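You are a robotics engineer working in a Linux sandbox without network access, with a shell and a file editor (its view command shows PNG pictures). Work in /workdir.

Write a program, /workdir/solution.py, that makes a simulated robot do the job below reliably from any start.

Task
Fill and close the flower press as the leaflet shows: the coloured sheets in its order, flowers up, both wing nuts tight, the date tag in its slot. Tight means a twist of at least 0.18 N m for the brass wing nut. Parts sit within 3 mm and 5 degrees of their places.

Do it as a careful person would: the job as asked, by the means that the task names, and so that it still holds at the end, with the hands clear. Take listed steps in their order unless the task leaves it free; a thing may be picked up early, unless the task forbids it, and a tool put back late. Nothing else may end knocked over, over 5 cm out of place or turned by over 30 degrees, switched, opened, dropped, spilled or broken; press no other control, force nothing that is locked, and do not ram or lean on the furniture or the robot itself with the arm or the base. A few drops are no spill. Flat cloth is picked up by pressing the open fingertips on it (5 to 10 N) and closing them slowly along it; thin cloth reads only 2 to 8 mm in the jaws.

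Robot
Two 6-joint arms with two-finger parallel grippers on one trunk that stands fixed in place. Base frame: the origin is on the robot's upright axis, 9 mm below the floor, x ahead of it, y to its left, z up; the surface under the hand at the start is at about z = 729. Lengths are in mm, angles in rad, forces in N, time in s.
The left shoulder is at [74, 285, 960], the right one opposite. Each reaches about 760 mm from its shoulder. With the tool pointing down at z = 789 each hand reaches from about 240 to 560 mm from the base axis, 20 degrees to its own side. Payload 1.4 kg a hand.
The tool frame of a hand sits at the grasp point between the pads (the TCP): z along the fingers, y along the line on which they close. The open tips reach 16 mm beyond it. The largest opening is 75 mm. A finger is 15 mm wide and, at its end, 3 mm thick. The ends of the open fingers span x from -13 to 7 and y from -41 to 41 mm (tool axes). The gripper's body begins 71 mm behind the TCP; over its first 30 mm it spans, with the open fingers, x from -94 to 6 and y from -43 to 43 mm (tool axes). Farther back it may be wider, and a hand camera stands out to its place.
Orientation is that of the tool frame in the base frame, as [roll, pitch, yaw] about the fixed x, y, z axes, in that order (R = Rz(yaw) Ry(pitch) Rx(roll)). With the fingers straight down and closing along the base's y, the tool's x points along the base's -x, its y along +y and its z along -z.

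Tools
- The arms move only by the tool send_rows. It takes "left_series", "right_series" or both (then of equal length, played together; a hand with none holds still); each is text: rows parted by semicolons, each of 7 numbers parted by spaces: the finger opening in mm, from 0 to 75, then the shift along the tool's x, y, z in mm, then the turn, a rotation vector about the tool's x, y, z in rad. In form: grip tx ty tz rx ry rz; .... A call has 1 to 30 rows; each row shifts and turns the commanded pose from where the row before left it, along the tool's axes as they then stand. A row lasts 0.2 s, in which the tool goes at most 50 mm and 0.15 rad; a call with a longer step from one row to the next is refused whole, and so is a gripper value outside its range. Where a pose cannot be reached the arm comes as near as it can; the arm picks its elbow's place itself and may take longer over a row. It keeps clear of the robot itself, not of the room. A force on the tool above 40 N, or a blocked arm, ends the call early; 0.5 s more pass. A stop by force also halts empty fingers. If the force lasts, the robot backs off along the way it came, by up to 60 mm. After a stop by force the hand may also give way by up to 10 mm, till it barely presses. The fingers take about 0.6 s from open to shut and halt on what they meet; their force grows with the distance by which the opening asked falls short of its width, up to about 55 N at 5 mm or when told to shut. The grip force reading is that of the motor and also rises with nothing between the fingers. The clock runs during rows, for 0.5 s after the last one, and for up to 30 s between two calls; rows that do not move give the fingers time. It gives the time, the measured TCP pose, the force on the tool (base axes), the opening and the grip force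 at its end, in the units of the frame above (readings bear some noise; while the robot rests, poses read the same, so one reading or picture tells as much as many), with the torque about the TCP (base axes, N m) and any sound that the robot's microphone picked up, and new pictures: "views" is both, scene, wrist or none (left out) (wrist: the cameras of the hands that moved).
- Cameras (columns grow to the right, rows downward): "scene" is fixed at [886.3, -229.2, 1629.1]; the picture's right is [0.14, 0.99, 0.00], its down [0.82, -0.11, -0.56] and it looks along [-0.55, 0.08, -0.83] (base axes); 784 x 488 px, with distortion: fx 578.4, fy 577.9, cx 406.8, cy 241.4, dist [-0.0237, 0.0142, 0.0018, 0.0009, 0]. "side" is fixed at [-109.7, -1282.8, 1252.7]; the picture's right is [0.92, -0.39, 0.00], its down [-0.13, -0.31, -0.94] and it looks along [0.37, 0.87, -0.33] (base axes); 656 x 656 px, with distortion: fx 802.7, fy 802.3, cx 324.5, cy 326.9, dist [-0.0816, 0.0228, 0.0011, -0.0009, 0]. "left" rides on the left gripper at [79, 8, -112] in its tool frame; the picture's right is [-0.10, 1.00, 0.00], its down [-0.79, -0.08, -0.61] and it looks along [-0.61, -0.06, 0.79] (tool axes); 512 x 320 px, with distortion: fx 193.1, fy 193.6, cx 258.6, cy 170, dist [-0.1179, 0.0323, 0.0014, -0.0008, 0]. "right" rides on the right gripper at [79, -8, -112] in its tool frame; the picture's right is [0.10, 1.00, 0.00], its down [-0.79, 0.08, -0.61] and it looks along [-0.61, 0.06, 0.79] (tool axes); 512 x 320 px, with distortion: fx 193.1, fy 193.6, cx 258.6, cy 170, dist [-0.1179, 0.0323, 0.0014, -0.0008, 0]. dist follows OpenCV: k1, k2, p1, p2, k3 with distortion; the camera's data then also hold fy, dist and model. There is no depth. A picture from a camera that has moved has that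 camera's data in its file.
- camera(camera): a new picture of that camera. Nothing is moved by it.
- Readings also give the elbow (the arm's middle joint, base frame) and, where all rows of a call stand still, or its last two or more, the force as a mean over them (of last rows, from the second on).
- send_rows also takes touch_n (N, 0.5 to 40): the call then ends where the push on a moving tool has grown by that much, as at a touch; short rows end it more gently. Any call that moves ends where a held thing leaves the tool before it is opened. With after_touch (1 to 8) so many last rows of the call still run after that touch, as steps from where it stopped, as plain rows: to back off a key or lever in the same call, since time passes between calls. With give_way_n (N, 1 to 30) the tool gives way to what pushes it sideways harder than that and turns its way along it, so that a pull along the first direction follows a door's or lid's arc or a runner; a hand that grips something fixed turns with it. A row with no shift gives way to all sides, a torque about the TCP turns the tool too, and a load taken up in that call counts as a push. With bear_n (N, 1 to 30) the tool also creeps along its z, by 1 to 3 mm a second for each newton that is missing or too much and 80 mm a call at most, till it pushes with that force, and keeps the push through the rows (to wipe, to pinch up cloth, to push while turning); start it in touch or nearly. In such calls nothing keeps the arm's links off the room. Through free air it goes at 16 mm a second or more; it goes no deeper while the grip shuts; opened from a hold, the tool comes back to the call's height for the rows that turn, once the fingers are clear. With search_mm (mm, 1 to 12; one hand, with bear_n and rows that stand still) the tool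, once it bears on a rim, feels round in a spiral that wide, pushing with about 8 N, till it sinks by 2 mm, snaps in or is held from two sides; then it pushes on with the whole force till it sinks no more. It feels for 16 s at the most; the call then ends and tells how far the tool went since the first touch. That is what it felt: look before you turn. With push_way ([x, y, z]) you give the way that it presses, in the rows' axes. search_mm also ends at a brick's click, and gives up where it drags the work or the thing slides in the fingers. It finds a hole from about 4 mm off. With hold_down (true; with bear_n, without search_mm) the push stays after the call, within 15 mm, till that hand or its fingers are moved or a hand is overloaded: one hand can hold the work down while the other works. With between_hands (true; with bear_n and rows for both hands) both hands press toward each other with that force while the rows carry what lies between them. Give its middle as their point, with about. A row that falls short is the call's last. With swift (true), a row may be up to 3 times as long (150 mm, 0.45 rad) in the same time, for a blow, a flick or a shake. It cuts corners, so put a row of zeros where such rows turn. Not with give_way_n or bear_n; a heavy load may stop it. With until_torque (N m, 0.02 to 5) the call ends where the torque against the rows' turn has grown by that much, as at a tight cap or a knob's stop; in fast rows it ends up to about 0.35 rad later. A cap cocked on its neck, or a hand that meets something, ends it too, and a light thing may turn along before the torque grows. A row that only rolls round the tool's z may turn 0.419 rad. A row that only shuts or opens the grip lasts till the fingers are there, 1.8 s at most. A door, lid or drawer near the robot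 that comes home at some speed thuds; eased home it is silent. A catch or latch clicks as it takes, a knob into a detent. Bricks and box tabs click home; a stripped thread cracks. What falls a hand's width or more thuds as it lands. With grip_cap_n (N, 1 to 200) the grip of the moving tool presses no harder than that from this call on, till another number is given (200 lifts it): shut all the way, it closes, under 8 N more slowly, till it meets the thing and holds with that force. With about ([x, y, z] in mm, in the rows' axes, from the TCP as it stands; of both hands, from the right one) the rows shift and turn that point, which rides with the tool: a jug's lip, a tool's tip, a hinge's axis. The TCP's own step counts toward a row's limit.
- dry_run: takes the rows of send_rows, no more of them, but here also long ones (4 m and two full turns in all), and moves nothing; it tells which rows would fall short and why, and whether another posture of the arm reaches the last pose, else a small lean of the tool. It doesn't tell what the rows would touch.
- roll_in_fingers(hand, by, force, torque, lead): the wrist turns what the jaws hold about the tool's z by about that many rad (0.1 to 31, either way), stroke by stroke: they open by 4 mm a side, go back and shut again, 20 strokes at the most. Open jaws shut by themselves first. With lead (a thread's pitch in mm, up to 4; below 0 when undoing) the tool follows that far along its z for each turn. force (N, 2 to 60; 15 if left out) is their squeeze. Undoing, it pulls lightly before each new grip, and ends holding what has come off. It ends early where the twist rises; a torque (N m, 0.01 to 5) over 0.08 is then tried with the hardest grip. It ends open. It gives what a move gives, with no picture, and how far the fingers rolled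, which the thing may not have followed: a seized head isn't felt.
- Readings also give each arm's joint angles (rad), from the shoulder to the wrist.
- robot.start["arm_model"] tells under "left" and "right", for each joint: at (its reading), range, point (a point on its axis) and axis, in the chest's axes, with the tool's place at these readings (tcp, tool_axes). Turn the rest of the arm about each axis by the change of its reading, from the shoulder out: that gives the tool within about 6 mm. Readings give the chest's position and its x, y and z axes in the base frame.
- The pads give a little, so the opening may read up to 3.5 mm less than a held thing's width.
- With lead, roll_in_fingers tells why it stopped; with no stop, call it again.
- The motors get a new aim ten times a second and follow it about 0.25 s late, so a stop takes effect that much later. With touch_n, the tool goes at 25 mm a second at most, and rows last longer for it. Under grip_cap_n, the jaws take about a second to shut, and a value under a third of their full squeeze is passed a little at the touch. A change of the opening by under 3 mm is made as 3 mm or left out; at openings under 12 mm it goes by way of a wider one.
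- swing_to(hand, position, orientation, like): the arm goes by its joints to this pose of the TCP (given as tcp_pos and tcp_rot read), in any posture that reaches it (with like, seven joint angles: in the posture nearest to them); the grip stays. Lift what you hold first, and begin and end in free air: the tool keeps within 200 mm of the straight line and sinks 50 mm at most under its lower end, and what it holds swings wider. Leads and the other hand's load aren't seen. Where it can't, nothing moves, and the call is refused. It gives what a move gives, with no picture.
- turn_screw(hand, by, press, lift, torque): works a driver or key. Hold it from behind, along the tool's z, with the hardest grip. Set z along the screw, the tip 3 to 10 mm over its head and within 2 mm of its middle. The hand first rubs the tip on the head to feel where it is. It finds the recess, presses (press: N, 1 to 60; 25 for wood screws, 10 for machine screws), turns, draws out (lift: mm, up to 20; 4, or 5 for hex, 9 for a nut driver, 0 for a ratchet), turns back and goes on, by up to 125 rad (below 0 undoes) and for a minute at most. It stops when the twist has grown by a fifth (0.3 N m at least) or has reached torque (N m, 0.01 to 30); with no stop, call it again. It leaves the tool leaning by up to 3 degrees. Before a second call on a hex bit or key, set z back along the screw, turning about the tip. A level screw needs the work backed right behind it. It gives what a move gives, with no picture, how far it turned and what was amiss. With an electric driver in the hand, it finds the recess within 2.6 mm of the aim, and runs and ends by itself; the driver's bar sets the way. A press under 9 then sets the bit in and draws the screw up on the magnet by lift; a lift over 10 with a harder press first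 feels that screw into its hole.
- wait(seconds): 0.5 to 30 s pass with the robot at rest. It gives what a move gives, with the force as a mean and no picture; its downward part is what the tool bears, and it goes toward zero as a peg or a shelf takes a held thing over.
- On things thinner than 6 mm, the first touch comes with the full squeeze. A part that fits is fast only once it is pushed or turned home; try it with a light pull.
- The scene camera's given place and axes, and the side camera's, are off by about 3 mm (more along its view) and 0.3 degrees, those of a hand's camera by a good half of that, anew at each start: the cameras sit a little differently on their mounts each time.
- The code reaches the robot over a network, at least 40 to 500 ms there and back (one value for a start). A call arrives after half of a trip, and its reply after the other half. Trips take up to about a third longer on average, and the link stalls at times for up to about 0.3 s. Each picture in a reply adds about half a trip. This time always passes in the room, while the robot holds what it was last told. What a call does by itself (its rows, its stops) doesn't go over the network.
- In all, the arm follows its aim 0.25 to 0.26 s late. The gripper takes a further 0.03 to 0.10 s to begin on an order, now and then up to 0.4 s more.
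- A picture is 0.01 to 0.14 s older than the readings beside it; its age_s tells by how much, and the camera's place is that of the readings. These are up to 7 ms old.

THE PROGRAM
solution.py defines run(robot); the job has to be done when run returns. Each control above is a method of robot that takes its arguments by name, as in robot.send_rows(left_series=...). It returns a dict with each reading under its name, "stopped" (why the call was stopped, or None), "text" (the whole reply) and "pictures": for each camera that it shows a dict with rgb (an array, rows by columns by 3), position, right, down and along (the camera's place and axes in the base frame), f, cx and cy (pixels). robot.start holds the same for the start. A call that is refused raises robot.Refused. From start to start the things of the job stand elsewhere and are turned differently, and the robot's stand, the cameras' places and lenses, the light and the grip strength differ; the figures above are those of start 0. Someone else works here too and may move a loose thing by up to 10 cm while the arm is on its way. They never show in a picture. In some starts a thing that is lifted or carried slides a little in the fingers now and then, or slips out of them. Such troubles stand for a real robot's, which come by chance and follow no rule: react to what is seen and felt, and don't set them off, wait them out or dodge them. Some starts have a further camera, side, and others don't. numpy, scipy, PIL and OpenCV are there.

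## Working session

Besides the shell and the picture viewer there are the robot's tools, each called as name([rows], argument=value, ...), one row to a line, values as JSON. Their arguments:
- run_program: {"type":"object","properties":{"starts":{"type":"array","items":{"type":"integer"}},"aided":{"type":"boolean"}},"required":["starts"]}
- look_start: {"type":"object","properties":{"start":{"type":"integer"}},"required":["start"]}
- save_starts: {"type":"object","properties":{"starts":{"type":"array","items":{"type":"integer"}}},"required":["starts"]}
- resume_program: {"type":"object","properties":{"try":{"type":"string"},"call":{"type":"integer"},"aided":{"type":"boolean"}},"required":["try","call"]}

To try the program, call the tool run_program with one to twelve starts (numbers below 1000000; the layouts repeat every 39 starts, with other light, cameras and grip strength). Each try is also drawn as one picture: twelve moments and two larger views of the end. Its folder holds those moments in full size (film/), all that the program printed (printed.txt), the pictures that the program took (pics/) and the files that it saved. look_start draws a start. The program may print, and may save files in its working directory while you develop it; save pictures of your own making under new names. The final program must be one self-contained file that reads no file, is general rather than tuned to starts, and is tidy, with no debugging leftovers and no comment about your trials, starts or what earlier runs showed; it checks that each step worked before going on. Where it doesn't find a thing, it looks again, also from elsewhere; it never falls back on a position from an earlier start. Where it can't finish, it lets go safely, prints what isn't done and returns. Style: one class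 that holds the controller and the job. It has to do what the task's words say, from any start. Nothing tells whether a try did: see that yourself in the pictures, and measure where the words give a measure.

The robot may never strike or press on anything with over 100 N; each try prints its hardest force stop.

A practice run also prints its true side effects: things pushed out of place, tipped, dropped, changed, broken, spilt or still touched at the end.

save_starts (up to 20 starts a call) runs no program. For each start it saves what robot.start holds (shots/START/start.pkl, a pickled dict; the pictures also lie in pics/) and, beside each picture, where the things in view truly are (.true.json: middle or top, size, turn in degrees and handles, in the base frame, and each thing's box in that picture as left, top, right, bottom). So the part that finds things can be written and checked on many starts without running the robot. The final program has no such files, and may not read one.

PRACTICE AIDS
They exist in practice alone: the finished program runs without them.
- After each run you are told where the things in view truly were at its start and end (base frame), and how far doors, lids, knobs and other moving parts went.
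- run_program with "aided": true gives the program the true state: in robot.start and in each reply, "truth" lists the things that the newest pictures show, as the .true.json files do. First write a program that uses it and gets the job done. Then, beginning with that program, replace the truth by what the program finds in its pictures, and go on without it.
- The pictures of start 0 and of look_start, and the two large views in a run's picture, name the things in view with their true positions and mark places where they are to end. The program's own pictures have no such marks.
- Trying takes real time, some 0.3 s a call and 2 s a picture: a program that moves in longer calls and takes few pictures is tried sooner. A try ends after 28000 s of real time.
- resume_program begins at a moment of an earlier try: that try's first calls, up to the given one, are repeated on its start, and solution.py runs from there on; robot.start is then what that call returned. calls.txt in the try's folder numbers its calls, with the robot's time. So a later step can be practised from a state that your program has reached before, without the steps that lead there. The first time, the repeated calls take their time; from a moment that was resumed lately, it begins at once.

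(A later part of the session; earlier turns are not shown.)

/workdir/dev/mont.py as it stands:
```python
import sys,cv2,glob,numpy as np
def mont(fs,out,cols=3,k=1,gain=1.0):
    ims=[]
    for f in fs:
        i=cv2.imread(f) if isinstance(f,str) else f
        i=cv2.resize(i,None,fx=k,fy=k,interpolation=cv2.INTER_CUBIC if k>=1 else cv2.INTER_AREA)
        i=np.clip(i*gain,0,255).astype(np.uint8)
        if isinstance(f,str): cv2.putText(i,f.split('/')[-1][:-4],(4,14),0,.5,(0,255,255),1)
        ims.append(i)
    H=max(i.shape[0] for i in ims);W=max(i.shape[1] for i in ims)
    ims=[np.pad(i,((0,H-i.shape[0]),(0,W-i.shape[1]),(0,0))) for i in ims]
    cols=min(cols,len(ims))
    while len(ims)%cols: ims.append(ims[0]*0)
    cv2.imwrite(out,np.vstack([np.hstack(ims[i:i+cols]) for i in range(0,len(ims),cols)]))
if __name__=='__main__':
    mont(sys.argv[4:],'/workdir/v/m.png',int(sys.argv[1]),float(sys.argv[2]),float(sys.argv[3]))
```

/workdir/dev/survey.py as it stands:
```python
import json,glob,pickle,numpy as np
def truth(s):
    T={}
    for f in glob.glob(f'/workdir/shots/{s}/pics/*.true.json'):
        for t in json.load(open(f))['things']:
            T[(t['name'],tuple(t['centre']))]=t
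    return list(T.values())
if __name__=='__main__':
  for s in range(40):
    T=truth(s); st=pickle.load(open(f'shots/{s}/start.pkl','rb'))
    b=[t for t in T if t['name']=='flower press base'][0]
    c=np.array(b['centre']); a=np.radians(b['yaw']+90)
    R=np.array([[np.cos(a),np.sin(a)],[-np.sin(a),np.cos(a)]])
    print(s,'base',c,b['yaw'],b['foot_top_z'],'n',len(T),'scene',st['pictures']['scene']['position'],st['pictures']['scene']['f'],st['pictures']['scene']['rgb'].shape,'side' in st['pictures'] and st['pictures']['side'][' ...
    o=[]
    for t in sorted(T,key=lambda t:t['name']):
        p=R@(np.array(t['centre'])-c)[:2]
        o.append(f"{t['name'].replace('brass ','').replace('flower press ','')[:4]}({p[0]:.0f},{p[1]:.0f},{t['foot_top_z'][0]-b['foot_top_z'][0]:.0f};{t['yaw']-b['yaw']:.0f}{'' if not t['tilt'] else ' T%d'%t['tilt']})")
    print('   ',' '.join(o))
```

```bash
cd /workdir && cat src/e_look.py
```

```text
    # ------------------------------------------------------------ looking

    def in_view(self, view, edges, but=None):
        """Those of the edges that nothing hides."""
        for frame, box in ((np.eye(4), TAG_HOLDER), (inv(self.tray) @ self.chest, BEAM + [[-6], [6]])):
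            edges = edges[~hidden_by(view.pose[:3, 3], edges[:, :3], frame, *box)]
        for part in self.parts:
            if part is not but and part.state != "lost" and len(edges):
                margin = (3, 3, 2) if part.state == "held" else (2, 2, 0)
                edges = edges[~hidden_by(view.pose[:3, 3], edges[:, :3], part.pose,
                                         part.low - margin + (0, 0, 0.3), part.high + margin)]
        return edges

    def edges_of(self, view, part):
        if len(part.edges):
            return self.in_view(view, carry_edges(part.pose, part.edges), part)
        return self.in_view(view, outline(view, part.pose, part.pieces, part.colour), part)

    def landmarks(self, view):
        still = [part for part in self.parts if part.state in ("loose", "placed") and len(part.edges)]
        return [(view, np.vstack([self.in_view(view, self.fixed)] + [self.edges_of(view, part) for part in still]))]

    def place_view(self, arm, view):
        view.tool = self.where(arm)
        view.pose = view.tool @ arm.mount
        if arm.held:
            arm.held.pose = view.tool @ arm.hold

    def look(self, arm):
        """Takes a picture with a hand's camera and corrects the hand's pose by it."""
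        view = view_of(self.robot.camera(camera=arm.name)["pictures"][arm.name])
        arm.read, view.opening = view.pose @ inv(arm.told_mount), arm.opening
        self.place_view(arm, view)
        blank_hand(view, view.tool, arm.opening, 7 if arm.mount is arm.told_mount else 2)
        arm.grey = balance(view, self.in_view(view, bare_tray()), arm.grey)
        terms = self.error_map(arm, arm.joints)
        doubt = terms @ arm.doubt @ terms.T
        sights, pivot = self.landmarks(view), view.tool[:3, 3]
        fit = fit_edges(sights, pivot, 9 * doubt)
        if fit.share < 0.8:
            wide = doubt + np.diag([3, 3, 3, 0.015, 0.015, 0.015]) ** 2
            start = best_start(sights, pivot, self.random.multivariate_normal(np.zeros(6), wide, 8000), 60)
            other = fit_edges(sights, pivot, 9 * wide, (10, 6, 4, 2.5, 2, 2), start)
            fit = other if other.share > fit.share + 0.15 else fit
        view.fit, view.sure = fit, fit.share > 0.65 and fit.found > 30
        if view.sure:
            noise = fit.covariance + np.diag([0.1, 0.1, 0.15, 0.001, 0.001, 0.0005]) ** 2
            gain = arm.doubt @ terms.T @ inv(doubt + noise)
            arm.error = arm.error + gain @ gap(inv(fit.motion) @ view.tool, view.tool)
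            arm.doubt = arm.doubt - gain @ terms @ arm.doubt
            self.place_view(arm, view)
        return view

    def overviews(self):
        """Views of the fixed cameras, with the arms out of the way."""
        for arm in self.arms:
            self.park(arm)
        for name in self.fixed_cameras:
            view = view_of(self.robot.camera(camera=name)["pictures"][name])
            view.pose = inv(self.tray) @ view.pose
            balance(view)
            fit = fit_edges(self.landmarks(view), np.zeros(3), (5, 5, 5, 0.005, 0.005, 0.005))
            view.pose = inv(fit.motion) @ view.pose
            yield view

    def calibrate(self, arm, views):
        """Finds how the camera sits on the hand from the fingers' outline."""
        sights = [(SimpleNamespace(**{**vars(view), "pose": arm.mount, "free": np.ones_like(view.free)}),
                   finger_edges(view.opening)) for view in views]
        fit = fit_edges(sights, np.zeros(3), (2, 2, 2, 1e-4, 1e-4, 1e-4), (8, 6, 4, 2.5, 2, 2))
        if fit.share < 0.3:
            raise RuntimeError(f"the {arm.name} camera doesn't show its fingers")
        arm.mount = inv(fit.motion) @ arm.mount
        arm.error[6:9] += fit.step[:3]

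    def refit(self, part, views, spread, wide=False):
        """Moves a part onto its edges in the views, if enough of them are there. Returns their
        share, or else 0."""
        before, start = part.pose, np.zeros(6)
        spread = np.diag(np.square(spread)) if np.ndim(spread) == 1 else spread
        for reaches in ((5, 3.5, 2.5, 2), (2, 2))[:2 if wide else 1]:
            sights, pivot = [(view, self.edges_of(view, part)) for view in views], middle_of(part)
            if wide and part.pose is before:
                start = best_start(sights, pivot, self.random.multivariate_normal(start, spread, 4000), 40)
            fit, start = fit_edges(sights, pivot, spread, reaches, start), np.zeros(6)
            part.pose = fit.motion @ part.pose
        part.fit = fit
        if fit.share > (0.36 if part.colour == "brass" else 0.6) and fit.found > 8:
            return fit.share
        part.pose = before
        return 0

    def follow(self, part, view, steady, loose):
        """Refits a part within the steady spread, or within the loose one where that fits far better."""
        expected, found = part.pose, []
        for spread, handicap in ((steady, 0), (loose, 0.3 if part.kind == "tag" else 0.12)):
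            part.pose = expected
            found.append((self.refit(part, [view], spread, wide=handicap > 0) - handicap, part.pose))
        share, part.pose = max(found, key=lambda fit: fit[0])
        return share > 0

    def watch(self, arm, view):
        """Checks that the hand still has its part, and follows the part if it has slid in the fingers."""
        part, axes = arm.held, np.kron(np.eye(2), view.tool[:3, :3])
        if arm.opening < 0.3 * arm.width:
            raise RuntimeError(f"the {part.name} slipped out of the fingers")
        axes[:3, 3:] = np.cross(view.tool[:3, :3].T, middle_of(part) - carry(view.tool, (0, 0, 10))).T
        steady = np.array((0.12, 0.2, 0.15, 0.003, 0.01, 0.01)) * (0.2 if part.kind == "tag" else 1)
        loose = (2.5, 0.6, 2.5, 0.15, 0.2, 0.05) if part.kind == "nut" else (4, 0.4, 4, 0.02, 0.15, 0.02)
        spreads = [axes @ np.diag(np.square(spread)) @ axes.T for spread in (steady, loose)]
        if not self.follow(part, view, *spreads):
            raise RuntimeError(f"the {part.name} doesn't lie in the fingers as it should")
        arm.hold = inv(view.tool) @ part.pose

    # ------------------------------------------------------------ finding the parts

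    def marks(self, view, part):
        """How much each pixel speaks for the part, from -1 to 1; 0 where known things could mislead."""
        rest = SimpleNamespace(**{**vars(view), "free": view.free.copy()})
        for other in sorted(self.parts, key=lambda other: other.pose[2, 3]):
            if other is part or other.state == "lost":
                continue
            if other.colour == part.colour:
                blank(rest, corners_of(other), 1)
            elif len(other.edges) and part.kind not in PLATES:
                blank(rest, corners_of(other), 4)
                if other.colour == "wood":
                    face = box_points(other.high * (-1, -1, 1) + (5, 5, 0), other.high - (5, 5, 0), 20)
                    cv2.fillConvexPoly(rest.free, hull_of(view, carry(other.pose, face)), 1)
        for box in self.boxes[self.boxes[:, 1, 2] > RAIL_TOP]:
            blank(rest, box_points(*box, 99), 1)
        pixels = np.indices(view.free.shape)[::-1].reshape(2, -1).T
        over_table = on_level(view, pixels, TABLE)[:, 0].reshape(view.free.shape) > TABLE_NEAR + 2
        return (2 * likeness(view.smooth, part.colour) - 1) * rest.free * view.free * over_table

    def traces(self, view, part):
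        """Places on the table that show the part's colour over about its size, the likeliest first."""
        _, _, stats, centres = cv2.connectedComponentsWithStats((self.marks(view, part) > 0).astype(np.uint8))
        found = []
        for area, centre in zip(stats[1:, cv2.CC_STAT_AREA], centres[1:]):
            ray = np.linspace(*(on_level(view, centre, z)[0] for z in (STUD_TOP, TABLE)), 50)
            size = area * (norm(ray[-10] - view.pose[:3, 3]) / view.focal[0]) ** 2 / np.sort(SIZES[part.kind])[1:].prod()
            if area > 5 and 0.06 < size < 4:
                place = ray[np.argmax(self.room(ray, part) < 5)]
                on_leaflet = place[2] > 5 and carry(inv(LEAFLET), place)[0] > -6
                if min(box_distance(place, *area) for area in WORK_AREAS) < 0 and not on_leaflet:
                    found.append((abs(np.log(size / 0.7)), place))
        return [place for _, place in sorted(found, key=lambda trace: trace[0])]

    def viewpoints(self, place, distances):
        """An arm and up to two poses of it, well apart, from which its camera sees a place."""
        for arm in sorted(self.arms, key=lambda arm: norm(self.shoulder(arm) - place)):
            options = [(z / 40 + abs(pitch) / 25 + abs(y) / 50 + x / 100,
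                        hand_down(place, rad(yaw), rad(pitch)) @ pose((-x, -y, -z)))
                       for yaw, pitch, (x, y), z in product(range(-120, 121, 30), (0, 25, -25, 45),
                                                            ((10, 0), (40, 60), (40, -60)), distances)]
            way = lambda tool: (tool @ arm.mount)[:3, 3] - place
            apart = lambda a, b: min(norm(way(a) / norm(way(a)) - way(b) / norm(way(b))), 0.7)
            chosen = []
            for _ in range(2):
                options.sort(key=lambda option: option[0] - sum(8 * apart(option[1], tool) for tool in chosen))
                chosen += islice((tool for _, tool in options if tool[2, 3] > place[2] + 40 and self.can_work(arm, tool, 75)
                                  and self.clear(raised(tool, -8), 75)
                                  and len(self.in_view(SimpleNamespace(pose=tool @ arm.mount), place[None]))), 1)
            if chosen:
                return arm, chosen
        return None, []

    def recognise(self, part, views, place):
        """Finds the part's pose near a place, first by its silhouette and then by its edges."""
        before, size, middle = part.pose, norm(part.high - part.low), (part.low + part.high) / 2
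        windows = [window(view, self.marks(view, part), place, size) for view in views]
        score = lambda frame: sum(covered(*seen, frame @ pose(-middle), part.pieces) for seen in windows)
        level = [flat(*place, yaw) for yaw in rad(np.arange(0, 180, 10))]
        turned = [pose(place, turn) for turn in Rotation.random(600, random_state=0).as_matrix()
                  if part.kind not in PLATES or turn[2, 2] > 0.6]
        spread, found = np.r_[[size / 10] * 3, [0.25] * 3], []
        starts = sorted(level, key=score)[-1:] + sorted(turned, key=score)[-5:]
        for frame in starts + [frame @ pose(turn=(np.pi, 0, 0)) for frame in starts if part.kind == "tag"]:
            best = score(frame)
            for scale in np.geomspace(1, 0.1, 200):
                other = nudge(frame, self.random.normal(0, spread * scale))
                best, frame = max((best, frame), (score(other), other), key=lambda guess: guess[0])
            part.pose = frame @ pose(-middle)
            share = [self.refit(part, views, (3, 3, 3, 0.2, 0.2, 0.2)) for _ in range(3)][-1]
            likely = share > 0.6 and abs(self.room(carry(part.pose, part.skin), part).min()) < 4
            found.append((likely * share * score(part.pose @ pose(middle)), part.pose))
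        merit, frame = max(found, key=lambda guess: guess[0])
        if merit <= 0:
            part.pose = before
            return False
        if part.kind in PLATES + ("washer",) and frame[2, 2] < 0:
            frame = frame @ about(middle, (0, 0, 0, np.pi, 0, 0))
        part.pose = min((frame, frame @ flat(0, 0, 0, np.pi)), key=lambda twin: norm(gap(twin, before)[3:]))
        part.state = "loose"
        self.bed(part, views)
        return True

    def bed(self, part, views):
        """Sets a part that lies about level exactly onto what bears it."""
        level = flat(*part.pose[:3, 3], yaw_of(part.pose))
        foot = carry(level, box_points(*np.outer((-0.7, 0.7), part.pieces[0].max(0) * (1, 1, 0)), 4))
        drop = next((z for z in np.arange(3, -3, -0.1) if self.room(foot + (0, 0, z), part).min() <= 0), 3)
        if drop < 3 and tilt_of(part.pose) < (0.03 if part.kind in PLATES else 0.12):
            part.pose = raised(level, drop)
            self.refit(part, views, SLIDING)

    def close_views(self, place, distances):
        arm, tools = self.viewpoints(place, distances)
        return (self.travel(arm, tool, 75) for tool in tools)

    def find(self, part, views=()):
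        """Looks for a part where these views hint at it, or else at its last place; then everywhere."""
        part.state, tried = "lost", []
        places = (np.array([x, y, 10.0]) for x, y in product((-140, 110), (-130, -270, 130, 270)))
        everywhere = (view for place in places for view in self.close_views(place, (110, 150)))
        hints = (place for view in chain(views, self.overviews(), everywhere) for place in self.traces(view, part)[:3])
        fall = np.linspace(middle_of(part), np.r_[middle_of(part)[:2], TABLE], 60)
        for place in chain([] if views else [fall[np.argmax(self.room(fall) < 5)]], hints):
            for _ in range(2):
                if any(norm(place - other) < 15 for other in tried):
                    break
                tried.append(place)
                close = list(self.close_views(place, (90, 130) if part.kind in PLATES else (45, 80, 120)))
                traces = [trace for view in close for trace in self.traces(view, part)]
                place = min(traces, key=lambda trace: norm(trace - tried[-1]), default=place)
                if traces and norm(place - tried[-1]) < 50 and self.recognise(part, close, place):
                    return
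        raise LookupError(f"the {part.name} is nowhere to be seen")
```

```bash
cd /workdir && cat src/f_plan.py
```

```text
    # ------------------------------------------------------------ planning

    @staticmethod
    def holds(part, rough):
        """Where a part can be held: (cost, point, closing line, width, depths of the fingertips)."""
        x_axis, y_axis = part.pose[:3, :2].T
        half = part.high[2] / 2
        if rough:
            body, hub, holds = carry(part.pose, part.skin), carry(part.pose, part.pieces[0].mean(0)), []
            for angle in rad(np.arange(0, 180, 20)):
                across, axis, _ = flat(0, 0, 0, angle)[:3, :3].T
                lane = (body[abs((body - hub) @ across) < 9] - hub) @ axis
                point = hub + axis * (lane.max() + lane.min()) / 2
                under = min(hub[2] - body[:, 2].min() - 1, 8)
                holds.append((8 * abs(axis @ y_axis * (across @ y_axis)), point, axis, np.ptp(lane), (under,)))
            return holds
        if part.kind in PLATES:
            holds = [(abs(y) / 30, (0, y, half), x_axis, 2 * part.high[0], (half + 5, half + 3, half))
                     for y in (0, 30, -30, 69, -69)]
        elif part.kind == "washer":
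            holds = [(0, (0, 0, half), x_axis * np.cos(a) + y_axis * np.sin(a), 22, (4.5, half))
                     for a in rad(np.arange(0, 180, 30))]
        elif part.kind == "nut":
            holds = [(0, (0, 0, 10.7), y_axis, 30.3, (7.5, 5, 3.5, 2.2)), (4, (0, 0, 4.5), x_axis, 11.5, (3,))]
        else:
            holds = [(0, (0, 0, 40), x_axis, 4, (10,)), (3, (0, 0, 32), y_axis, 34, (8, 1.5))]
        return [(cost, carry(part.pose, point), *rest) for cost, point, *rest in holds]

    def grasps(self, part, rough):
        """Ways to take a part, the handiest first: cost, tool pose, width, opening, and whether the
        fingertips are flush with its underside, so that they may stand on what it lies on."""
        found = []
        for (cost, point, axis, width, unders), side in product(self.holds(part, rough), (1, -1)):
            yaw, slope = np.arctan2(-side * axis[0], side * axis[1]), -side * np.arcsin(axis[2])
            leans = [(0.8 * abs(lean), slope + rad(lean)) for lean in (0, 5, -5, 9, -9) if abs(slope) < 0.6]
            leans += [(0.5, 0.0)] if 0.1 < abs(slope) < 0.4 else []
            pitches = (0, 12, -12, 24, -24, 34, -34, 44)
            for pitch, (extra, lean), k, play in product(pitches, leans, range(len(unders)), (14, 8)):
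                found.append((cost + extra + 1.5 * k + (pitch / 20) ** 2 + (14 - play) / 2,
                              (point, yaw, rad(pitch), lean, unders[k]), width, min(width + play, 75)))
        for cost, grip, width, opening in sorted(found, key=lambda grasp: grasp[0]):
            yield cost, grip_pose(*grip), width, opening, grip[-1] == part.high[2] / 2

    def can_work(self, arm, tool, opening):
        return (self.margin(arm, tool, opening) > 0.06 and self.margin(arm, raised(tool, 22), opening) > 0.04
                and self.way_out(arm, tool, opening) is not None)

    def picks(self, part, most=np.inf, rough=False):
        """The grasps up to a cost that a hand has room and reach for, as the part lies."""
        arms = sorted(self.arms, key=lambda arm: norm(self.shoulder(arm) - part.pose[:3, 3]))
        for cost, tool, width, opening, flush in self.grasps(part, rough):
            if cost > most:
                return
            for arm in (arm for arm in arms if self.margin(arm, tool, opening) > 0.06):
                if not all(self.clear(raised(tool, 2 * flush), gape, part) for gape in (opening, width)):
                    break
                if self.can_work(arm, tool, opening):
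                    yield SimpleNamespace(arm=arm, part=part, grasp=inv(part.pose) @ tool, width=width,
                                          opening=opening, rough=rough, press=2 * flush * (part.high[2] < 5))

    def plan_fitting(self, part, seat, mouth, most=np.inf):
        """A pick with which the same hand can bring the part down over its seat from the height
        of the mouth, or None."""
        if part.kind == "nut" and tilt_of(part.pose) > 0.1:
            return None
        if part.kind in ("washer", "nut"):
            turns = [flat(0, 0, 0, yaw) for yaw in rad(np.arange(0, 360, 30))]
        else:
            turns = [flat(0, 0, 0, yaw) for yaw in ((0, np.pi) if part.kind == "spacer" else (0,))]
        if part.kind in ("sheet", "spacer") and most == np.inf:
            turns += [pose(turn=(0, lean, 0)) for lean in (-0.08, 0.08)]
        for plan in self.picks(part, most):
            if part.kind == "nut" and plan.width < 20:
                continue
            tools = [at_height(seat, mouth) @ turn @ plan.grasp for turn in turns]
            ease = lambda tool: (min(self.margin(plan.arm, tool, plan.opening), 0.3) - 5 * tilt_of(tool @ inv(plan.grasp))
                                 - 0.05 * norm(gap(tool, part.pose @ plan.grasp)[3:]))
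            for tool in sorted(tools, key=ease, reverse=True):
                if self.can_work(plan.arm, tool, plan.opening) and self.clear(raised(tool, -11), plan.opening, part):
                    plan.over = tool @ inv(plan.grasp)
                    return plan
        return None

    @contextmanager
    def supposing(self, part, frame):
        before, part.pose = part.pose, frame
        try:
            yield
        finally:
            part.pose = before

    def free_spots(self, arm, part):
        """Bare places on the tray, those in easy reach first."""
        spots = np.array([(x, y, 0.0) for x in range(-130, 131, 50) for y in np.outer((RACK_Y, 150, 115), (1, -1)).flat])
        around = box_points((-28, -28, 7), (28, 28, 12), 4)
        spots = [spot for spot in spots if self.room(spot + around, part).min() > 2]
        return sorted(spots, key=lambda spot: abs(norm((spot - self.shoulder(arm))[:2]) - 340) - 0.2 * arm.side * spot[1])[:3]

    def set_downs(self, plan, pitch):
        """Poses just over the tray to which the hand, so pitched, can bring the part that it holds."""
        for spot, yaw in product(self.free_spots(plan.arm, plan.part), (0, 30, -30, 60, -60, 90, -90)):
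            frame = hand_down((0, 0, 0), rad(yaw), pitch) @ inv(plan.grasp)
            frame[:3, 3] = spot
            frame = raised(frame, 1 - corners_of(plan.part, frame)[:, 2].min())
            tool = frame @ plan.grasp
            if self.can_work(plan.arm, tool, plan.opening) and self.clear(tool, plan.opening, plan.part):
                yield frame

    def plan_righting(self, part):
        """A pick with which a small part can be stood on the tray nearly upright, or None."""
        best = None
        for plan in islice(self.picks(part), 40):
            tilt = lambda pitch: tilt_of(hand_down((0, 0, 0), 0, pitch) @ inv(plan.grasp))
            pitch = min(rad(np.arange(-36, 47, 2)), key=tilt)
            plan.tilt = tilt(pitch)
            if plan.tilt < (best.tilt - 0.1 if best else 0.72):
                plan.over = next(self.set_downs(plan, pitch), None)
                best = best if plan.over is None else plan
            if best and best.tilt < 0.3:
                break
        return best

    def plan_relay(self, part):
        """Stands a small part upright in easy reach, or else lays it where that can be done next."""
        plan = self.plan_righting(part)
        if plan:
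            return plan
        for plan in islice(self.picks(part, rough=True), 10):
            pitch = -np.arcsin((part.pose @ plan.grasp)[2, 0])
            for plan.over in self.set_downs(plan, pitch):
                with self.supposing(part, raised(plan.over, -1)):
                    if self.plan_righting(part):
                        return plan
        return None

    def drag_length(self, part, way, seat, mouth):
        """How far a plate is to slide along its rails to be easy to take, or else can slide."""
        ahead = box_points((0, part.low[1], 1), (12, part.high[1], 1), 4) * (way, 1, 1)
        length = 0
        while length < 220:
            frame = nudge(part.pose, (way * (length + 4), 0))
            level = flat(*frame[:3, 3], wrap(yaw_of(frame), np.pi))
            if self.room(carry(level, ahead + (way * part.high[0], 0, 0)), part).min() < 0.5 or not self.borne(part, frame, 8 * way):
                break
            length += 4
            with self.supposing(part, nudge(frame, (-12 * way, 0))):
                if length % 20 == 0 and self.plan_fitting(part, seat, mouth, 2):
                    break
        return length

    def borne(self, part, frame, x):
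        """Whether a plate at this pose has a support on both sides, so far ahead of its middle."""
        line = carry(nudge(frame, (x, 0)), box_points((0, part.low[1], 0), (0, part.high[1], 0), 4))
        return all(half.min() < 1 for half in np.array_split(self.room(line, part), 2))

    def plan_drag(self, part, seat, mouth):
        """A way to slide a plate into reach with the shut fingers resting on it, or None."""
        way = 1 if carry(self.tray, part.pose[:3, 3])[0] < BEAM[1, 0] + 120 else -1
        step = np.array([way * self.drag_length(part, way, seat, mouth), 0, 0])
        end = nudge(part.pose, step)
        x = next((x for x in (15 * way, 8 * way, 0) if self.borne(part, end, x + 10 * way)), -6 * way)
        slants = ((30, 0), (40, 0), (35, 90), (35, -90), (45, 90), (45, -90), (52, 90), (52, -90), (-24, 0), (-34, 0), (0, 90))
        for (tilt, roll), aside, arm in product(slants if norm(step) >= 8 else (), (0, 30), self.arms):
            point = carry(part.pose, (0, 0, part.high[2])) + (x, aside * arm.side, 0)
            out = point + step / 2 - self.shoulder(arm)
            tool = hand_down(point, np.arctan2(out[1], out[0]), rad(tilt)) @ pose(turn=(0, 0, rad(roll)))
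            points = carry(tool, hand_points(0)[0])
            tool = nudge(tool, point - points[points[:, 2] < points[:, 2].min() + 0.1].mean(0))
            if all(self.can_work(arm, t, 0) and self.clear(t, 0, part) for t in (tool, nudge(tool, step))):
                return SimpleNamespace(arm=arm, part=part, grasp=inv(part.pose) @ tool, opening=0, press=3, step=step)
        return None

    def plan_stroke(self, nut):
        """An arm, its grasp on the nut's wing tips, and the nut's yaw before and after a stroke. Pitched
        by 12 degrees, the wrist stays over the stud; where that is too far out, the hand leans and
        makes shorter strokes."""
        found = []
        for arm, pitch, lean, twin in product(self.arms, (12, 24, 34, 44), (0, 6, -6, 12, -12, 18, -18), (-1, 0, 1)):
            grasp = grip_pose((0, 0, 10.7), 0, rad(pitch), rad(lean), 7.5 - abs(lean) / 6)
            yaws = wrap(yaw_of(nut.pose), np.pi) + twin * np.pi - rad(np.arange(0, 181, 10))
            reaches = lambda tool: min(self.margin(arm, raised(tool, z), WINGS_OPEN) for z in (0, 20)) > 0.04
            tools = list(takewhile(reaches, (flat(*nut.pose[:3, 3], yaw) @ grasp for yaw in yaws)))
            if len(tools) > 2:
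                merit = np.log(len(tools) - 1) - (pitch - 12) / 60 - (lean / 16) ** 2 - abs(lean) / 40 - arm.parked / 2
                found.append((merit, tools, arm, grasp, yaws[0], yaws[len(tools) - 1]))
        for _, tools, arm, *stroke in sorted(found, key=lambda plan: -plan[0]):
            if all(self.clear(tool, WINGS_OPEN, nut) and self.way_out(arm, tool, WINGS_OPEN) for tool in tools):
                return arm, *stroke
        raise RuntimeError("no hand can turn the nut")
```

```bash
cd /workdir && cat src/g_job.py src/z_run.py dev/rec.py dev/ed.py
```

```text
    # ------------------------------------------------------------ handling

    def approach(self, plan):
        """Brings the fingers down to the planned grasp, following the part as the camera shows it."""
        arm, part, planned = plan.arm, plan.part, plan.part.pose
        view = self.travel(arm, raised(part.pose @ plan.grasp, 28), plan.opening)
        for attempt in range(6):
            hidden = len(self.edges_of(view, part)) < 20
            there = hidden or self.follow(part, view, np.multiply(SLIDING, 0.03 if part.kind == "tag" else 0.2), SLIDING)
            if not there or norm(gap(part.pose, planned)[:3]) > 6:
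                part.state = "lost"
                raise RuntimeError(f"the {part.name} isn't where it was")
            step = gap(part.pose @ plan.grasp, view.tool)
            if attempt and norm(step[:2]) < 0.8 + 0.3 * attempt:
                return self.shift(arm, (0, 0, step[2] - plan.press), 40)
            view = self.land(arm, raised(part.pose @ plan.grasp, min(part.high[2] + 9, 18)))
        raise RuntimeError(f"the {arm.name} hand doesn't settle over the {part.name}")

    def take(self, plan):
        arm, part = plan.arm, plan.part
        self.approach(plan)
        self.set_grip(arm, 0, GRIP_FORCE[part.kind])
        arm.held, arm.hold, arm.width, lay = part, inv(plan.grasp), plan.width, part.pose
        arm.origin, part.state = (lay @ plan.grasp, corners_of(part)[:, 2].min()), "held"
        if abs(arm.opening - plan.width) > (0.7 * plan.width if plan.rough else min(4, 0.7 * plan.width)):
            self.release(arm, plan.opening)
            raise RuntimeError(f"the fingers didn't close on the {part.name} as they should")
        slid = gap(inv(self.look(arm).tool) @ lay, arm.hold)
        arm.hold = nudge(arm.hold, slid * (1, 0, 1, 0, 1, 0))
        self.shift(arm, (0, 0, 20), 50)
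        if not plan.rough:
            self.watch(arm, self.look(arm))

    def release(self, arm, opening):
        self.part_with(arm)
        self.set_grip(arm, opening)
        self.shift(arm, (0, 0, 20), 60)

    def set_down(self, arm, frame):
        """Lowers the held part to a pose and lets go of it."""
        goal = frame @ inv(arm.hold)
        self.travel(arm, raised(goal, 25))
        view = self.land(arm, raised(goal, 12))
        self.shift(arm, (0, 0, gap(goal, view.tool)[2]), 30)
        self.release(arm, min(arm.opening + 10, 75))

    @staticmethod
    def lined_up(arm, tool, frame):
        """The tool pose near this one at which the held part has a pose; a slight tilt is let be."""
        step = gap(frame, tool @ arm.hold)
        step[3:5] *= norm(step[3:5]) > 0.025
        return nudge(tool @ arm.hold, step) @ inv(arm.hold)

    def insert(self, plan, seat):
        """Lines the held part up over the studs or the slot, lowers it there and lets go."""
        arm, part = plan.arm, plan.part
        ends = np.outer((1, -1), (0, STUD_Y if part.kind in PLATES else 17 if part.kind == "tag" else 0, 0))
        off = lambda: carry(part.pose, ends) - carry(plan.over, ends)
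        depth = 6.5 if part.kind == "nut" else 8.5  # A nut stays clear of the thread while it may be drawn back.
        tool = self.lined_up(arm, plan.over @ plan.grasp, plan.over)
        self.watch(arm, self.travel(arm, raised(tool, 14)))
        for attempt in range(12):
            tool = self.lined_up(arm, tool, plan.over)
            askew = norm(gap(tool, plan.over @ plan.grasp)[3:]) > (0.15 if part.kind == "nut" else 0.35)
            if askew or self.margin(arm, raised(tool, 3), arm.opening) < 0 or not self.clear(raised(tool, -depth), arm.opening):
                break
            self.watch(arm, self.land(arm, raised(tool, 3)))
            if abs(off()[:, :2]).max() < 0.6 + 0.06 * attempt:
                self.shift(arm, (0, 0, -depth - off()[:, 2].mean()), 7)
                self.watch(arm, self.look(arm))
                if part.kind == "tag" and off()[:, 2].max() > 3 - depth:
                    self.send(arm, [arm.aim] * 3, bear_n=8, search_mm=3, push_way=list(-self.where(arm)[2, :3]))
                    print(self.reply["text"][:400])
                    self.watch(arm, self.look(arm))
                    arm.aim = arm.read
                if off()[:, 2].max() < 3 - depth:
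                    return self.lower(plan, seat)
                self.shift(arm, (0, 0, 20), 40)
                self.watch(arm, self.look(arm))
        raise RuntimeError(f"the {part.name} doesn't go in")

    def lower(self, plan, seat):
        """Leads the part on toward its seat as far as the fingers have room, and lets go."""
        arm, tool = plan.arm, self.where(plan.arm)
        drops = np.arange(gap(seat, plan.part.pose)[2], 0, 1.0)
        drop = next((z for z in drops if self.margin(arm, raised(tool, z), plan.opening) > 0
                     and all(self.clear(raised(tool, z - 1), gape) for gape in (arm.opening, plan.opening))), 0)
        arm.origin = None
        self.shift(arm, (0, 0, drop), 40)
        self.release(arm, plan.opening)

    def drag(self, plan):
        self.approach(plan)
        plan.part.state = "lost"
        self.shift(plan.arm, plan.step, 40)
        plan.part.pose = nudge(plan.part.pose, plan.step)
        self.shift(plan.arm, (0, 0, 25), 60)

    @staticmethod
    def lies_at(part, seat):
        step = gap(part.pose, seat)
        askew = abs(wrap(yaw_of(part.pose), np.pi)) * (part.kind not in ("washer", "nut"))
        return norm(step[:2]) < 3 and abs(step[2]) < 3.5 and max(tilt_of(part.pose), askew) < rad(4)

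    def is_seated(self, arm, part, seat):
        """Whether the hand's camera shows the part on its seat. If so, it counts as placed."""
        before = part.pose, part.state
        part.pose, part.state = flat(*seat[:3, 3], yaw_of(part.pose)), "held"
        views = [self.look(arm)]
        spread = (1, 1, 2, 0.03, 0.03, 0.03) if part.kind in PLATES else (0.4, 0.4, 2, 0.02, 0.02, 0.1)
        if self.refit(part, views, spread) and self.lies_at(part, seat):
            part.pose, part.state = flat(*seat[:3, 3], yaw_of(part.pose)), "placed"
            self.refit(part, views, np.multiply(SLIDING, 0.1))
            return True
        part.pose, part.state = before
        return False

    def let_go(self):
        """Puts back what a hand still holds, unless it is already on the press."""
        for arm in self.arms:
            if arm.held and arm.origin is not None and arm.opening > 0.3 * arm.width:
                tool, level = arm.origin
                sunk = level - corners_of(arm.held, tool @ arm.hold)[:, 2].min()
                with suppress(RuntimeError):
                    self.set_down(arm, raised(tool @ arm.hold, max(sunk, 0) + 0.5))
            if arm.held:
                points = np.vstack([corners_of(arm.held, arm.hold), hand_points(round(arm.opening))[0]])
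                with suppress(RuntimeError):
                    self.shift(arm, (0, 0, min(0, 3 - self.room(carry(self.where(arm), points)).min())), touch_n=4)
            if arm.held:
                with suppress(RuntimeError):
                    self.release(arm, min(arm.opening + 10, 75))

    # ------------------------------------------------------------ tightening

    def stroke(self, nut):
        """Takes a nut by its wings and turns it by up to half a turn. Returns the arm if it has got tight."""
        arm, grasp, first, last = self.plan_stroke(nut)
        nut.pose = flat(*nut.pose[:3, 3], first)
        self.travel(arm, raised(nut.pose @ grasp, 18), WINGS_OPEN)
        for _ in range(3):
            view = self.land(arm, nut.pose @ grasp)
            if norm(gap(nut.pose @ grasp, view.tool)[:3]) < 2:
                break
        if not self.refit(nut, [view], (0.1, 0.1, 0.5, 1e-3, 1e-3, 0.15)):
            raise RuntimeError("the nut isn't between the fingers")
        self.set_grip(arm, 0)
        place, hold, stopped = nut.pose[:3, 3] - (0, 0, 1), inv(self.where(arm)) @ nut.pose, None
        aim = lambda yaw: nudge(self.reading_for(arm, flat(*place, yaw) @ grasp), arm.lead)
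        try:
            if abs(arm.opening - 29.5) < 3:
                yaws = np.linspace(first, last, int((first - last) / 0.13) + 2)
                stopped = self.send(arm, [aim(yaw) for yaw in yaws[1:]], until_torque=0.15)
            yaw = first - wrap(first - yaw_of(self.where(arm) @ inv(grasp)) - 1) - 1
            while stopped and arm.torque[2] < TIGHT_READING and yaw > last:
                yaw -= 0.06
                self.go(arm, [aim(yaw)] * 3)
            sunk = THREAD_PITCH * (first - yaw) / (2 * np.pi)
            nut.pose = flat(*nut.pose[:3, 3] - (0, 0, sunk), yaw_of(self.where(arm) @ hold))
            return arm if stopped and arm.torque[2] >= TIGHT_READING else None
        finally:
            self.set_grip(arm, WINGS_OPEN)

    def tighten(self, nut):
        """Screws a nut down stroke by stroke, till it sits on its washer and bears the twist."""
        for _ in range(70):
            arm = self.stroke(nut)
            if arm:
                self.shift(arm, (0, 0, 20), 60)
                if self.is_seated(arm, nut, at_height(nut.pose, self.stack_top + SIZES["washer"][2])):
                    return
        raise RuntimeError("the nut doesn't get tight")

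    # ------------------------------------------------------------ the job

    def survey(self):
        """Finds the tray, the true places of the hands and their cameras, and all parts."""
        pictures = self.robot.start["pictures"]
        for _ in range(3):
            tray, merit = max((find_tray(pictures[name], TABLE_HEIGHT) for name in self.fixed_cameras),
                              key=lambda found: found[1])
            if merit:
                break
            for arm in self.arms:
                self.park(arm)
            pictures = {name: self.robot.camera(camera=name)["pictures"][name] for name in self.fixed_cameras}
        else:
            raise LookupError("the tray is nowhere to be seen")
        self.tray, views = tray, []
        self.parts = [new_part("base", "wood", np.eye(4), "placed"), new_part("tag", "red", flat(PEG_X, 0, 0))]
        self.parts += [new_part("washer", "brass", flat(PEG_X, y, 9)) for y in (55, -55)]
        overviews = [view_of(pictures[name]) for name in self.fixed_cameras]
        for view in overviews:
            view.pose = inv(tray) @ view.pose
            balance(view)
        self.parts += name_plates(overviews)
        for arm in self.arms[::-1]:
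            own = []
            for x, y, z, yaw, grip in ((-60, 230, 190, 0, 75), (-30, 245, 125, 70, 40), (-70, 80, 125, 0, 10)):
                tools = [hand_down((x, y * arm.side, z), rad(yaw) * arm.side)]
                tools += [nudge(tools[0], k * (self.shoulder(arm) - tools[0][:3, 3])[:2]) for k in (0.1, 0.2, 0.3, -0.2)]
                own.append(self.travel(arm, max(tools, key=lambda tool: self.can_work(arm, tool, 75)), grip))
            if not own[-1].sure:
                raise RuntimeError(f"the {arm.name} camera doesn't show the tray")
            self.calibrate(arm, own)
            views += [view for view in own if view.sure]
        self.parts[4:] = name_plates(views)
        for part in self.parts[1:]:
            if not self.refit(part, views, np.multiply(SLIDING, 0.03)):
                part.state = "lost"
        self.parts += [new_part("nut", "brass", np.eye(4), "lost") for _ in range(2)]
        for part in self.parts:
            if part.state == "lost":
                self.find(part, views)

    def advance(self, part, seat, mouth):
        """Takes a part one step nearer to its seat: into reach, upright, or onto the seat."""
        if part.state == "lost":
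            self.find(part)
            if self.lies_at(part, seat):
                part.state = "placed"
                return
        plate = part.kind in PLATES
        plan = self.plan_fitting(part, seat, mouth, 3.9 if plate else 2 if part.kind == "nut" else np.inf)
        if not plan and plate:
            detour = self.plan_drag(part, seat, mouth)
            if detour:
                return self.drag(detour)
        elif not plan and not (part.relaid and tilt_of(part.pose) < 0.1):
            detour = self.plan_relay(part)
            if detour:
                self.take(detour)
                part.relaid = True
                return self.set_down(detour.arm, detour.over)
        plan = plan or self.plan_fitting(part, seat, mouth)
        if not plan:
            part.state, part.relaid = "lost", False
            raise RuntimeError(f"no hand can take the {part.name} as it lies")
        self.take(plan)
        self.insert(plan, seat)
        self.is_seated(plan.arm, part, seat)

    def install(self, name, seat, mouth=STUD_TOP):
        """Brings a part of this name onto a seat, and returns it."""
        free = [part for part in self.parts if part.name == name and part.state != "placed"]
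        part = min(free, key=lambda p: p.pose[0, 3] if p.kind in PLATES else -p.pose[1, 3] * seat[1, 3])
        for _ in range(10):
            try:
                self.advance(part, seat, mouth)
            except RuntimeError as trouble:
                print(f"Trying again: {trouble}.")
                self.let_go()
            if part.state == "placed":
                return part
        raise RuntimeError(f"the {name} can't be put in its place")

    def run(self):
        try:
            self.survey()
            while self.todo:
                name, y = self.todo[0], STUD_Y * (1 if len(self.todo) % 2 else -1)
                if name == "tag":
                    self.install(name, flat(0, 0, self.stack_top - SLOT_DEPTH), self.stack_top)
                elif name == "nut":
                    nuts = [part for part in self.parts if part.kind == "nut" and part.state == "placed"]
                    for nut in [self.install(name, flat(0, y, THREAD_START))] + nuts:
                        self.tighten(nut)
                elif name == "washer":
                    self.install(name, flat(0, y, self.stack_top))
                else:
                    self.stack_top += self.install(name, flat(0, 0, self.stack_top)).high[2]
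                self.todo.pop(0)
        except (RuntimeError, LookupError, self.robot.Refused) as trouble:
            print(f"Stopped: {trouble}. Not done: {', '.join(self.todo)}.")
            self.let_go()
        for arm in self.arms:
            with suppress(RuntimeError):
                self.park(arm)


def run(robot):
    FlowerPress(robot).run()


# ---- development only
import pickle, time, traceback
np.set_printoptions(precision=2, suppress=True, linewidth=200)
def g6(a, b=np.eye(4)):
    d = gap(a, b); d[3:] = np.degrees(d[3:]); return d
def _strip(r):
    r = dict(r); r['pictures'] = {k: {a: b for a, b in p.items() if a != 'rgb'} for k, p in r.get('pictures', {}).items()}; return r
class Rec:
    def __init__(s, robot):
        s.r = robot; s.start = robot.start; s.Refused = robot.Refused; s.log = [('start', {}, _strip(robot.start))]; s.n = 0; s.spent = 0
    def __getattr__(s, name):
        def call(**kw):
            s.n += 1; t = time.time()
            try: r = getattr(s.r, name)(**kw)
            except s.Refused as e:
                s.log.append((name, kw, str(e))); raise
            s.spent += time.time() - t
            s.log.append((name, kw, _strip(r)))
            if r.get('stopped'): print('  STOP', s.n, r['stopped'])
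            return r
        return call
_run = run
def run(robot):
    r = Rec(robot); t = time.time()
    try: globals().get('experiment', _run)(r)
    except Exception: print(traceback.format_exc()[-700:])
    finally:
        pickle.dump(r.log, open('log.pkl', 'wb')); print('calls', r.n, 'real %.0f s, of it robot %.0f s' % (time.time() - t, r.spent))
def sub(p,*pairs):
    p='/workdir/'+p;t=open(p).read()
    for a,b in pairs:
        assert t.count(a)>=1,a
        t=t.replace(a,b)
    open(p,'w').write(t)
def cut(p,a,b,new):
    p='/workdir/'+p;t=open(p).read();i=t.index(a);j=t.index(b,i) if b else len(t);open(p,'w').write(t[:i]+new+t[j:])
```

```bash
cd /workdir && cat dev/ov.py dev/lib.py dev/sum.sh dev/t_plan.py; nproc
```

```text
from lib import *
from mont import mont
def rdir(r): return glob.glob('/workdir/runs/%s*'%r)[0] if '_' not in r else glob.glob('/workdir/runs/%s_start%s'%tuple(r.split('_')))[0]
def load(r,n):
    d=rdir(r);v,parts,top=pickle.load(open(d+'/v%04d.pkl'%n,'rb'));v=SimpleNamespace(**v)
    V=sorted(glob.glob(d+'/v*.pkl'));F=sorted(glob.glob(d+'/pics/*_left.png')+glob.glob(d+'/pics/*_right.png'),key=lambda f:int(os.path.basename(f).split('_')[0]));f=F[V.index(d+'/v%04d.pkl'%n)-len(V)];v.raw=cv2.imread(f)
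    v.smooth=cv2.GaussianBlur(v.raw[...,::-1].astype(np.float32),(0,0),.7);v.free=np.zeros(v.raw.shape[:2],np.float32);v.free[4:-4,4:-4]=1
    blank_hand(v,v.tool,v.opening,2);b=v.smooth.mean((0,1));balance(v);v.bal=np.clip(v.raw*(v.smooth.mean((0,1))/b)[::-1]*1.7,0,255).astype(np.uint8)
    s=FlowerPress(SimpleNamespace(start=start(int(d.split('start')[1])%39)));s.parts=[new_part(*p) for p in parts];s.stack_top=top
    return s,v
def draw(s,v,k=2,box=None,only=None):
    im=cv2.resize(v.bal,None,fx=k,fy=k,interpolation=cv2.INTER_CUBIC)
    E=[(s.in_view(v,s.fixed),(0,255,0))]+[(s.edges_of(v,p),(255,255,0) if p.state in('loose','placed') else (255,0,255)) for p in s.parts if (only is None or any(p is q for q in only)) and not(p.state=='lost' and not p.pose[:3,3].any())]
    for e,c in E:
        if len(e):
            px=project(v,e[:,:3])
            for p in px[sample(v.free,px)>.99]: cv2.circle(im,tuple(((p+.5)*k).astype(int).tolist()),1,c,-1)
    if box: x,y,r=box;im=np.pad(im,((r*k,r*k),(r*k,r*k),(0,0)))[int(y)*k:(int(y)+2*r)*k,int(x)*k:(int(x)+2*r)*k]
    return im.copy()
if __name__=='__main__':
    a=sys.argv[1:];z=a[1].startswith('z');ims=[]
    for n in map(int,a[1+z:]):
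        s,v=load(a[0],n);r=int(a[1][1:]) if z else 0
        im=draw(s,v,max(1,150//r),(*project(v,carry(v.tool,(0,0,12))),r)) if z else draw(s,v,2 if len(a)<3 else 1)
        cv2.putText(im,str(n),(4,14),0,.5,(0,255,255),1);ims.append(im)
    mont(ims,'/workdir/v/m.png',4 if z else 2)
import glob,pickle,json,sys,os
_src=''.join(open(f).read() for f in sorted(glob.glob('/workdir/src/[a-y]_*.py')));open('/workdir/dev/_all.py','w').write(_src)
exec(compile(_src,'/workdir/dev/_all.py','exec'))
np.set_printoptions(precision=2,suppress=True,linewidth=200)
def tcp(r,h): return pose(r[h+'_tcp_pos'],Rotation.from_euler('xyz',r[h+'_tcp_rot']).as_matrix())
def start(s): return pickle.load(open(f'/workdir/shots/{s}/start.pkl','rb'))
def chains(st): return {h:arm_linkage(st['arm_model'][h],pose(st['chest position'],np.transpose(st['chest axes']))) for h in HANDS}
TRAYS=pickle.load(open('/workdir/dev/trays.pkl','rb'))
def g6(a,b=np.eye(4)):
    d=gap(a,b); d[3:]=np.degrees(d[3:]); return d
#!/bin/bash
# brief account of runs: time per part, landings, troubles
for d in /workdir/runs/$1*; do echo "## $(basename $d)"; awk '/=====/{if(n)printf "%s:%d ",n,substr($2,2)-t; n=substr($4,1,3) "@" $1; t=substr($2,2)} /!! advance/{printf "!"} END{print n}' $d/dbg.txt; done
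from lib import *
from survey import truth
import time
def world(n):
    s=FlowerPress(SimpleNamespace(start=start(n)));s.tray=TRAYS[n]
    for k,f in rack_places(): s.parts.append(new_part(k,'wood' if k!='sheet' else SHEET_COLOURS[RACK_X.index(f[0,3])],f))
    s.parts+=[new_part('base','wood',flat(0,0,0),'placed'),new_part('tag','red',flat(-113,0,0))]+[new_part('washer','brass',flat(-113,y,9)) for y in(55,-55)]
    for t in truth(n):
        if 'nut' in t['name']:
            tl=t['tilt'];R=Rotation.from_euler('ZXY',[t['yaw']+90,13 if tl==96 else tl if tl<60 else 0,tl if tl>60 else 0],degrees=True).as_matrix()
            p=new_part('nut','brass',inv(s.tray)@pose(t['centre'],R)@pose((0,0,-7.5)))
            if 0<tl<60 and p.pose[0,2]>0: p.pose=about(middle_of(p),np.r_[0,0,0,0,0,np.pi])@p.pose
            z=corners_of(p)[:,2].min();p.pose=raised(p.pose,(0 if z>-4 else -9)-z);s.parts.append(p)
    return s
def desc(p):
    T=p.part.pose@p.grasp;y,l,pi=Rotation.from_matrix(T[:3,:3]).as_euler('ZXY',degrees=True)
    return '%s%.0f/%.0f/%.0f'%(p.arm.name[0],y,wrap(180-pi,360),l)+('/o%.0f'%carry(p.grasp,(0,0,10))[1] if p.part.kind in PLATES else '')
if __name__=='__main__':
  for n in map(int,sys.argv[1:]):
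    s=world(n);z=BASE_TOP;o=[];t0=time.time()
    def do(part,seat,mouth):
        for k in range(4):
            p=s.plan_fitting(part,seat,mouth,3.9 if part.kind in PLATES else np.inf)
            if not p and part.kind in PLATES:
                d=s.plan_drag(part,seat,mouth)
                if d: o.append('D%d:%s'%(d.step[0],desc(d)));part.pose=nudge(part.pose,d.step);continue
                p=s.plan_fitting(part,seat,mouth)
            if p:
                d=desc(p)
                u=[abs(float(x.strip('olr'))) for x in d.split('/')]
                if u[1]>30 or u[2]>1: o.append(part.name[:3]+':'+d)
                break
            if part.kind in PLATES: o.append('**FAIL '+part.name);break
            p=s.plan_relay(part)
            if not p: o.append('**FAIL '+part.name);break
            o.append('R%.0f:%s'%(np.degrees(tilt_of(p.over)),desc(p)));part.pose=flat(*p.over[:2,3],0,yaw_of(p.over)) if tilt_of(p.over)<.8 else raised(p.over,-1)
        part.pose,part.state=seat,'placed'
    for name in LEAFLET_ORDER[:10]:
        part=min((p for p in s.parts if p.name==name and p.state=='loose'),key=lambda p:p.pose[0,3]);do(part,flat(0,0,z),STUD_TOP);z+=part.high[2]
    for kind,dz in(('washer',0),('nut',7)):
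        for y in(78,-78): do(max((p for p in s.parts if p.name==kind and p.state=='loose'),key=lambda p:p.pose[1,3]),flat(0,y,z+dz),STUD_TOP)
    do(s.parts[11],flat(0,0,z-10),z)
    print(n,'%.0fs'%(time.time()-t0),' '.join(o),flush=True)
2
```

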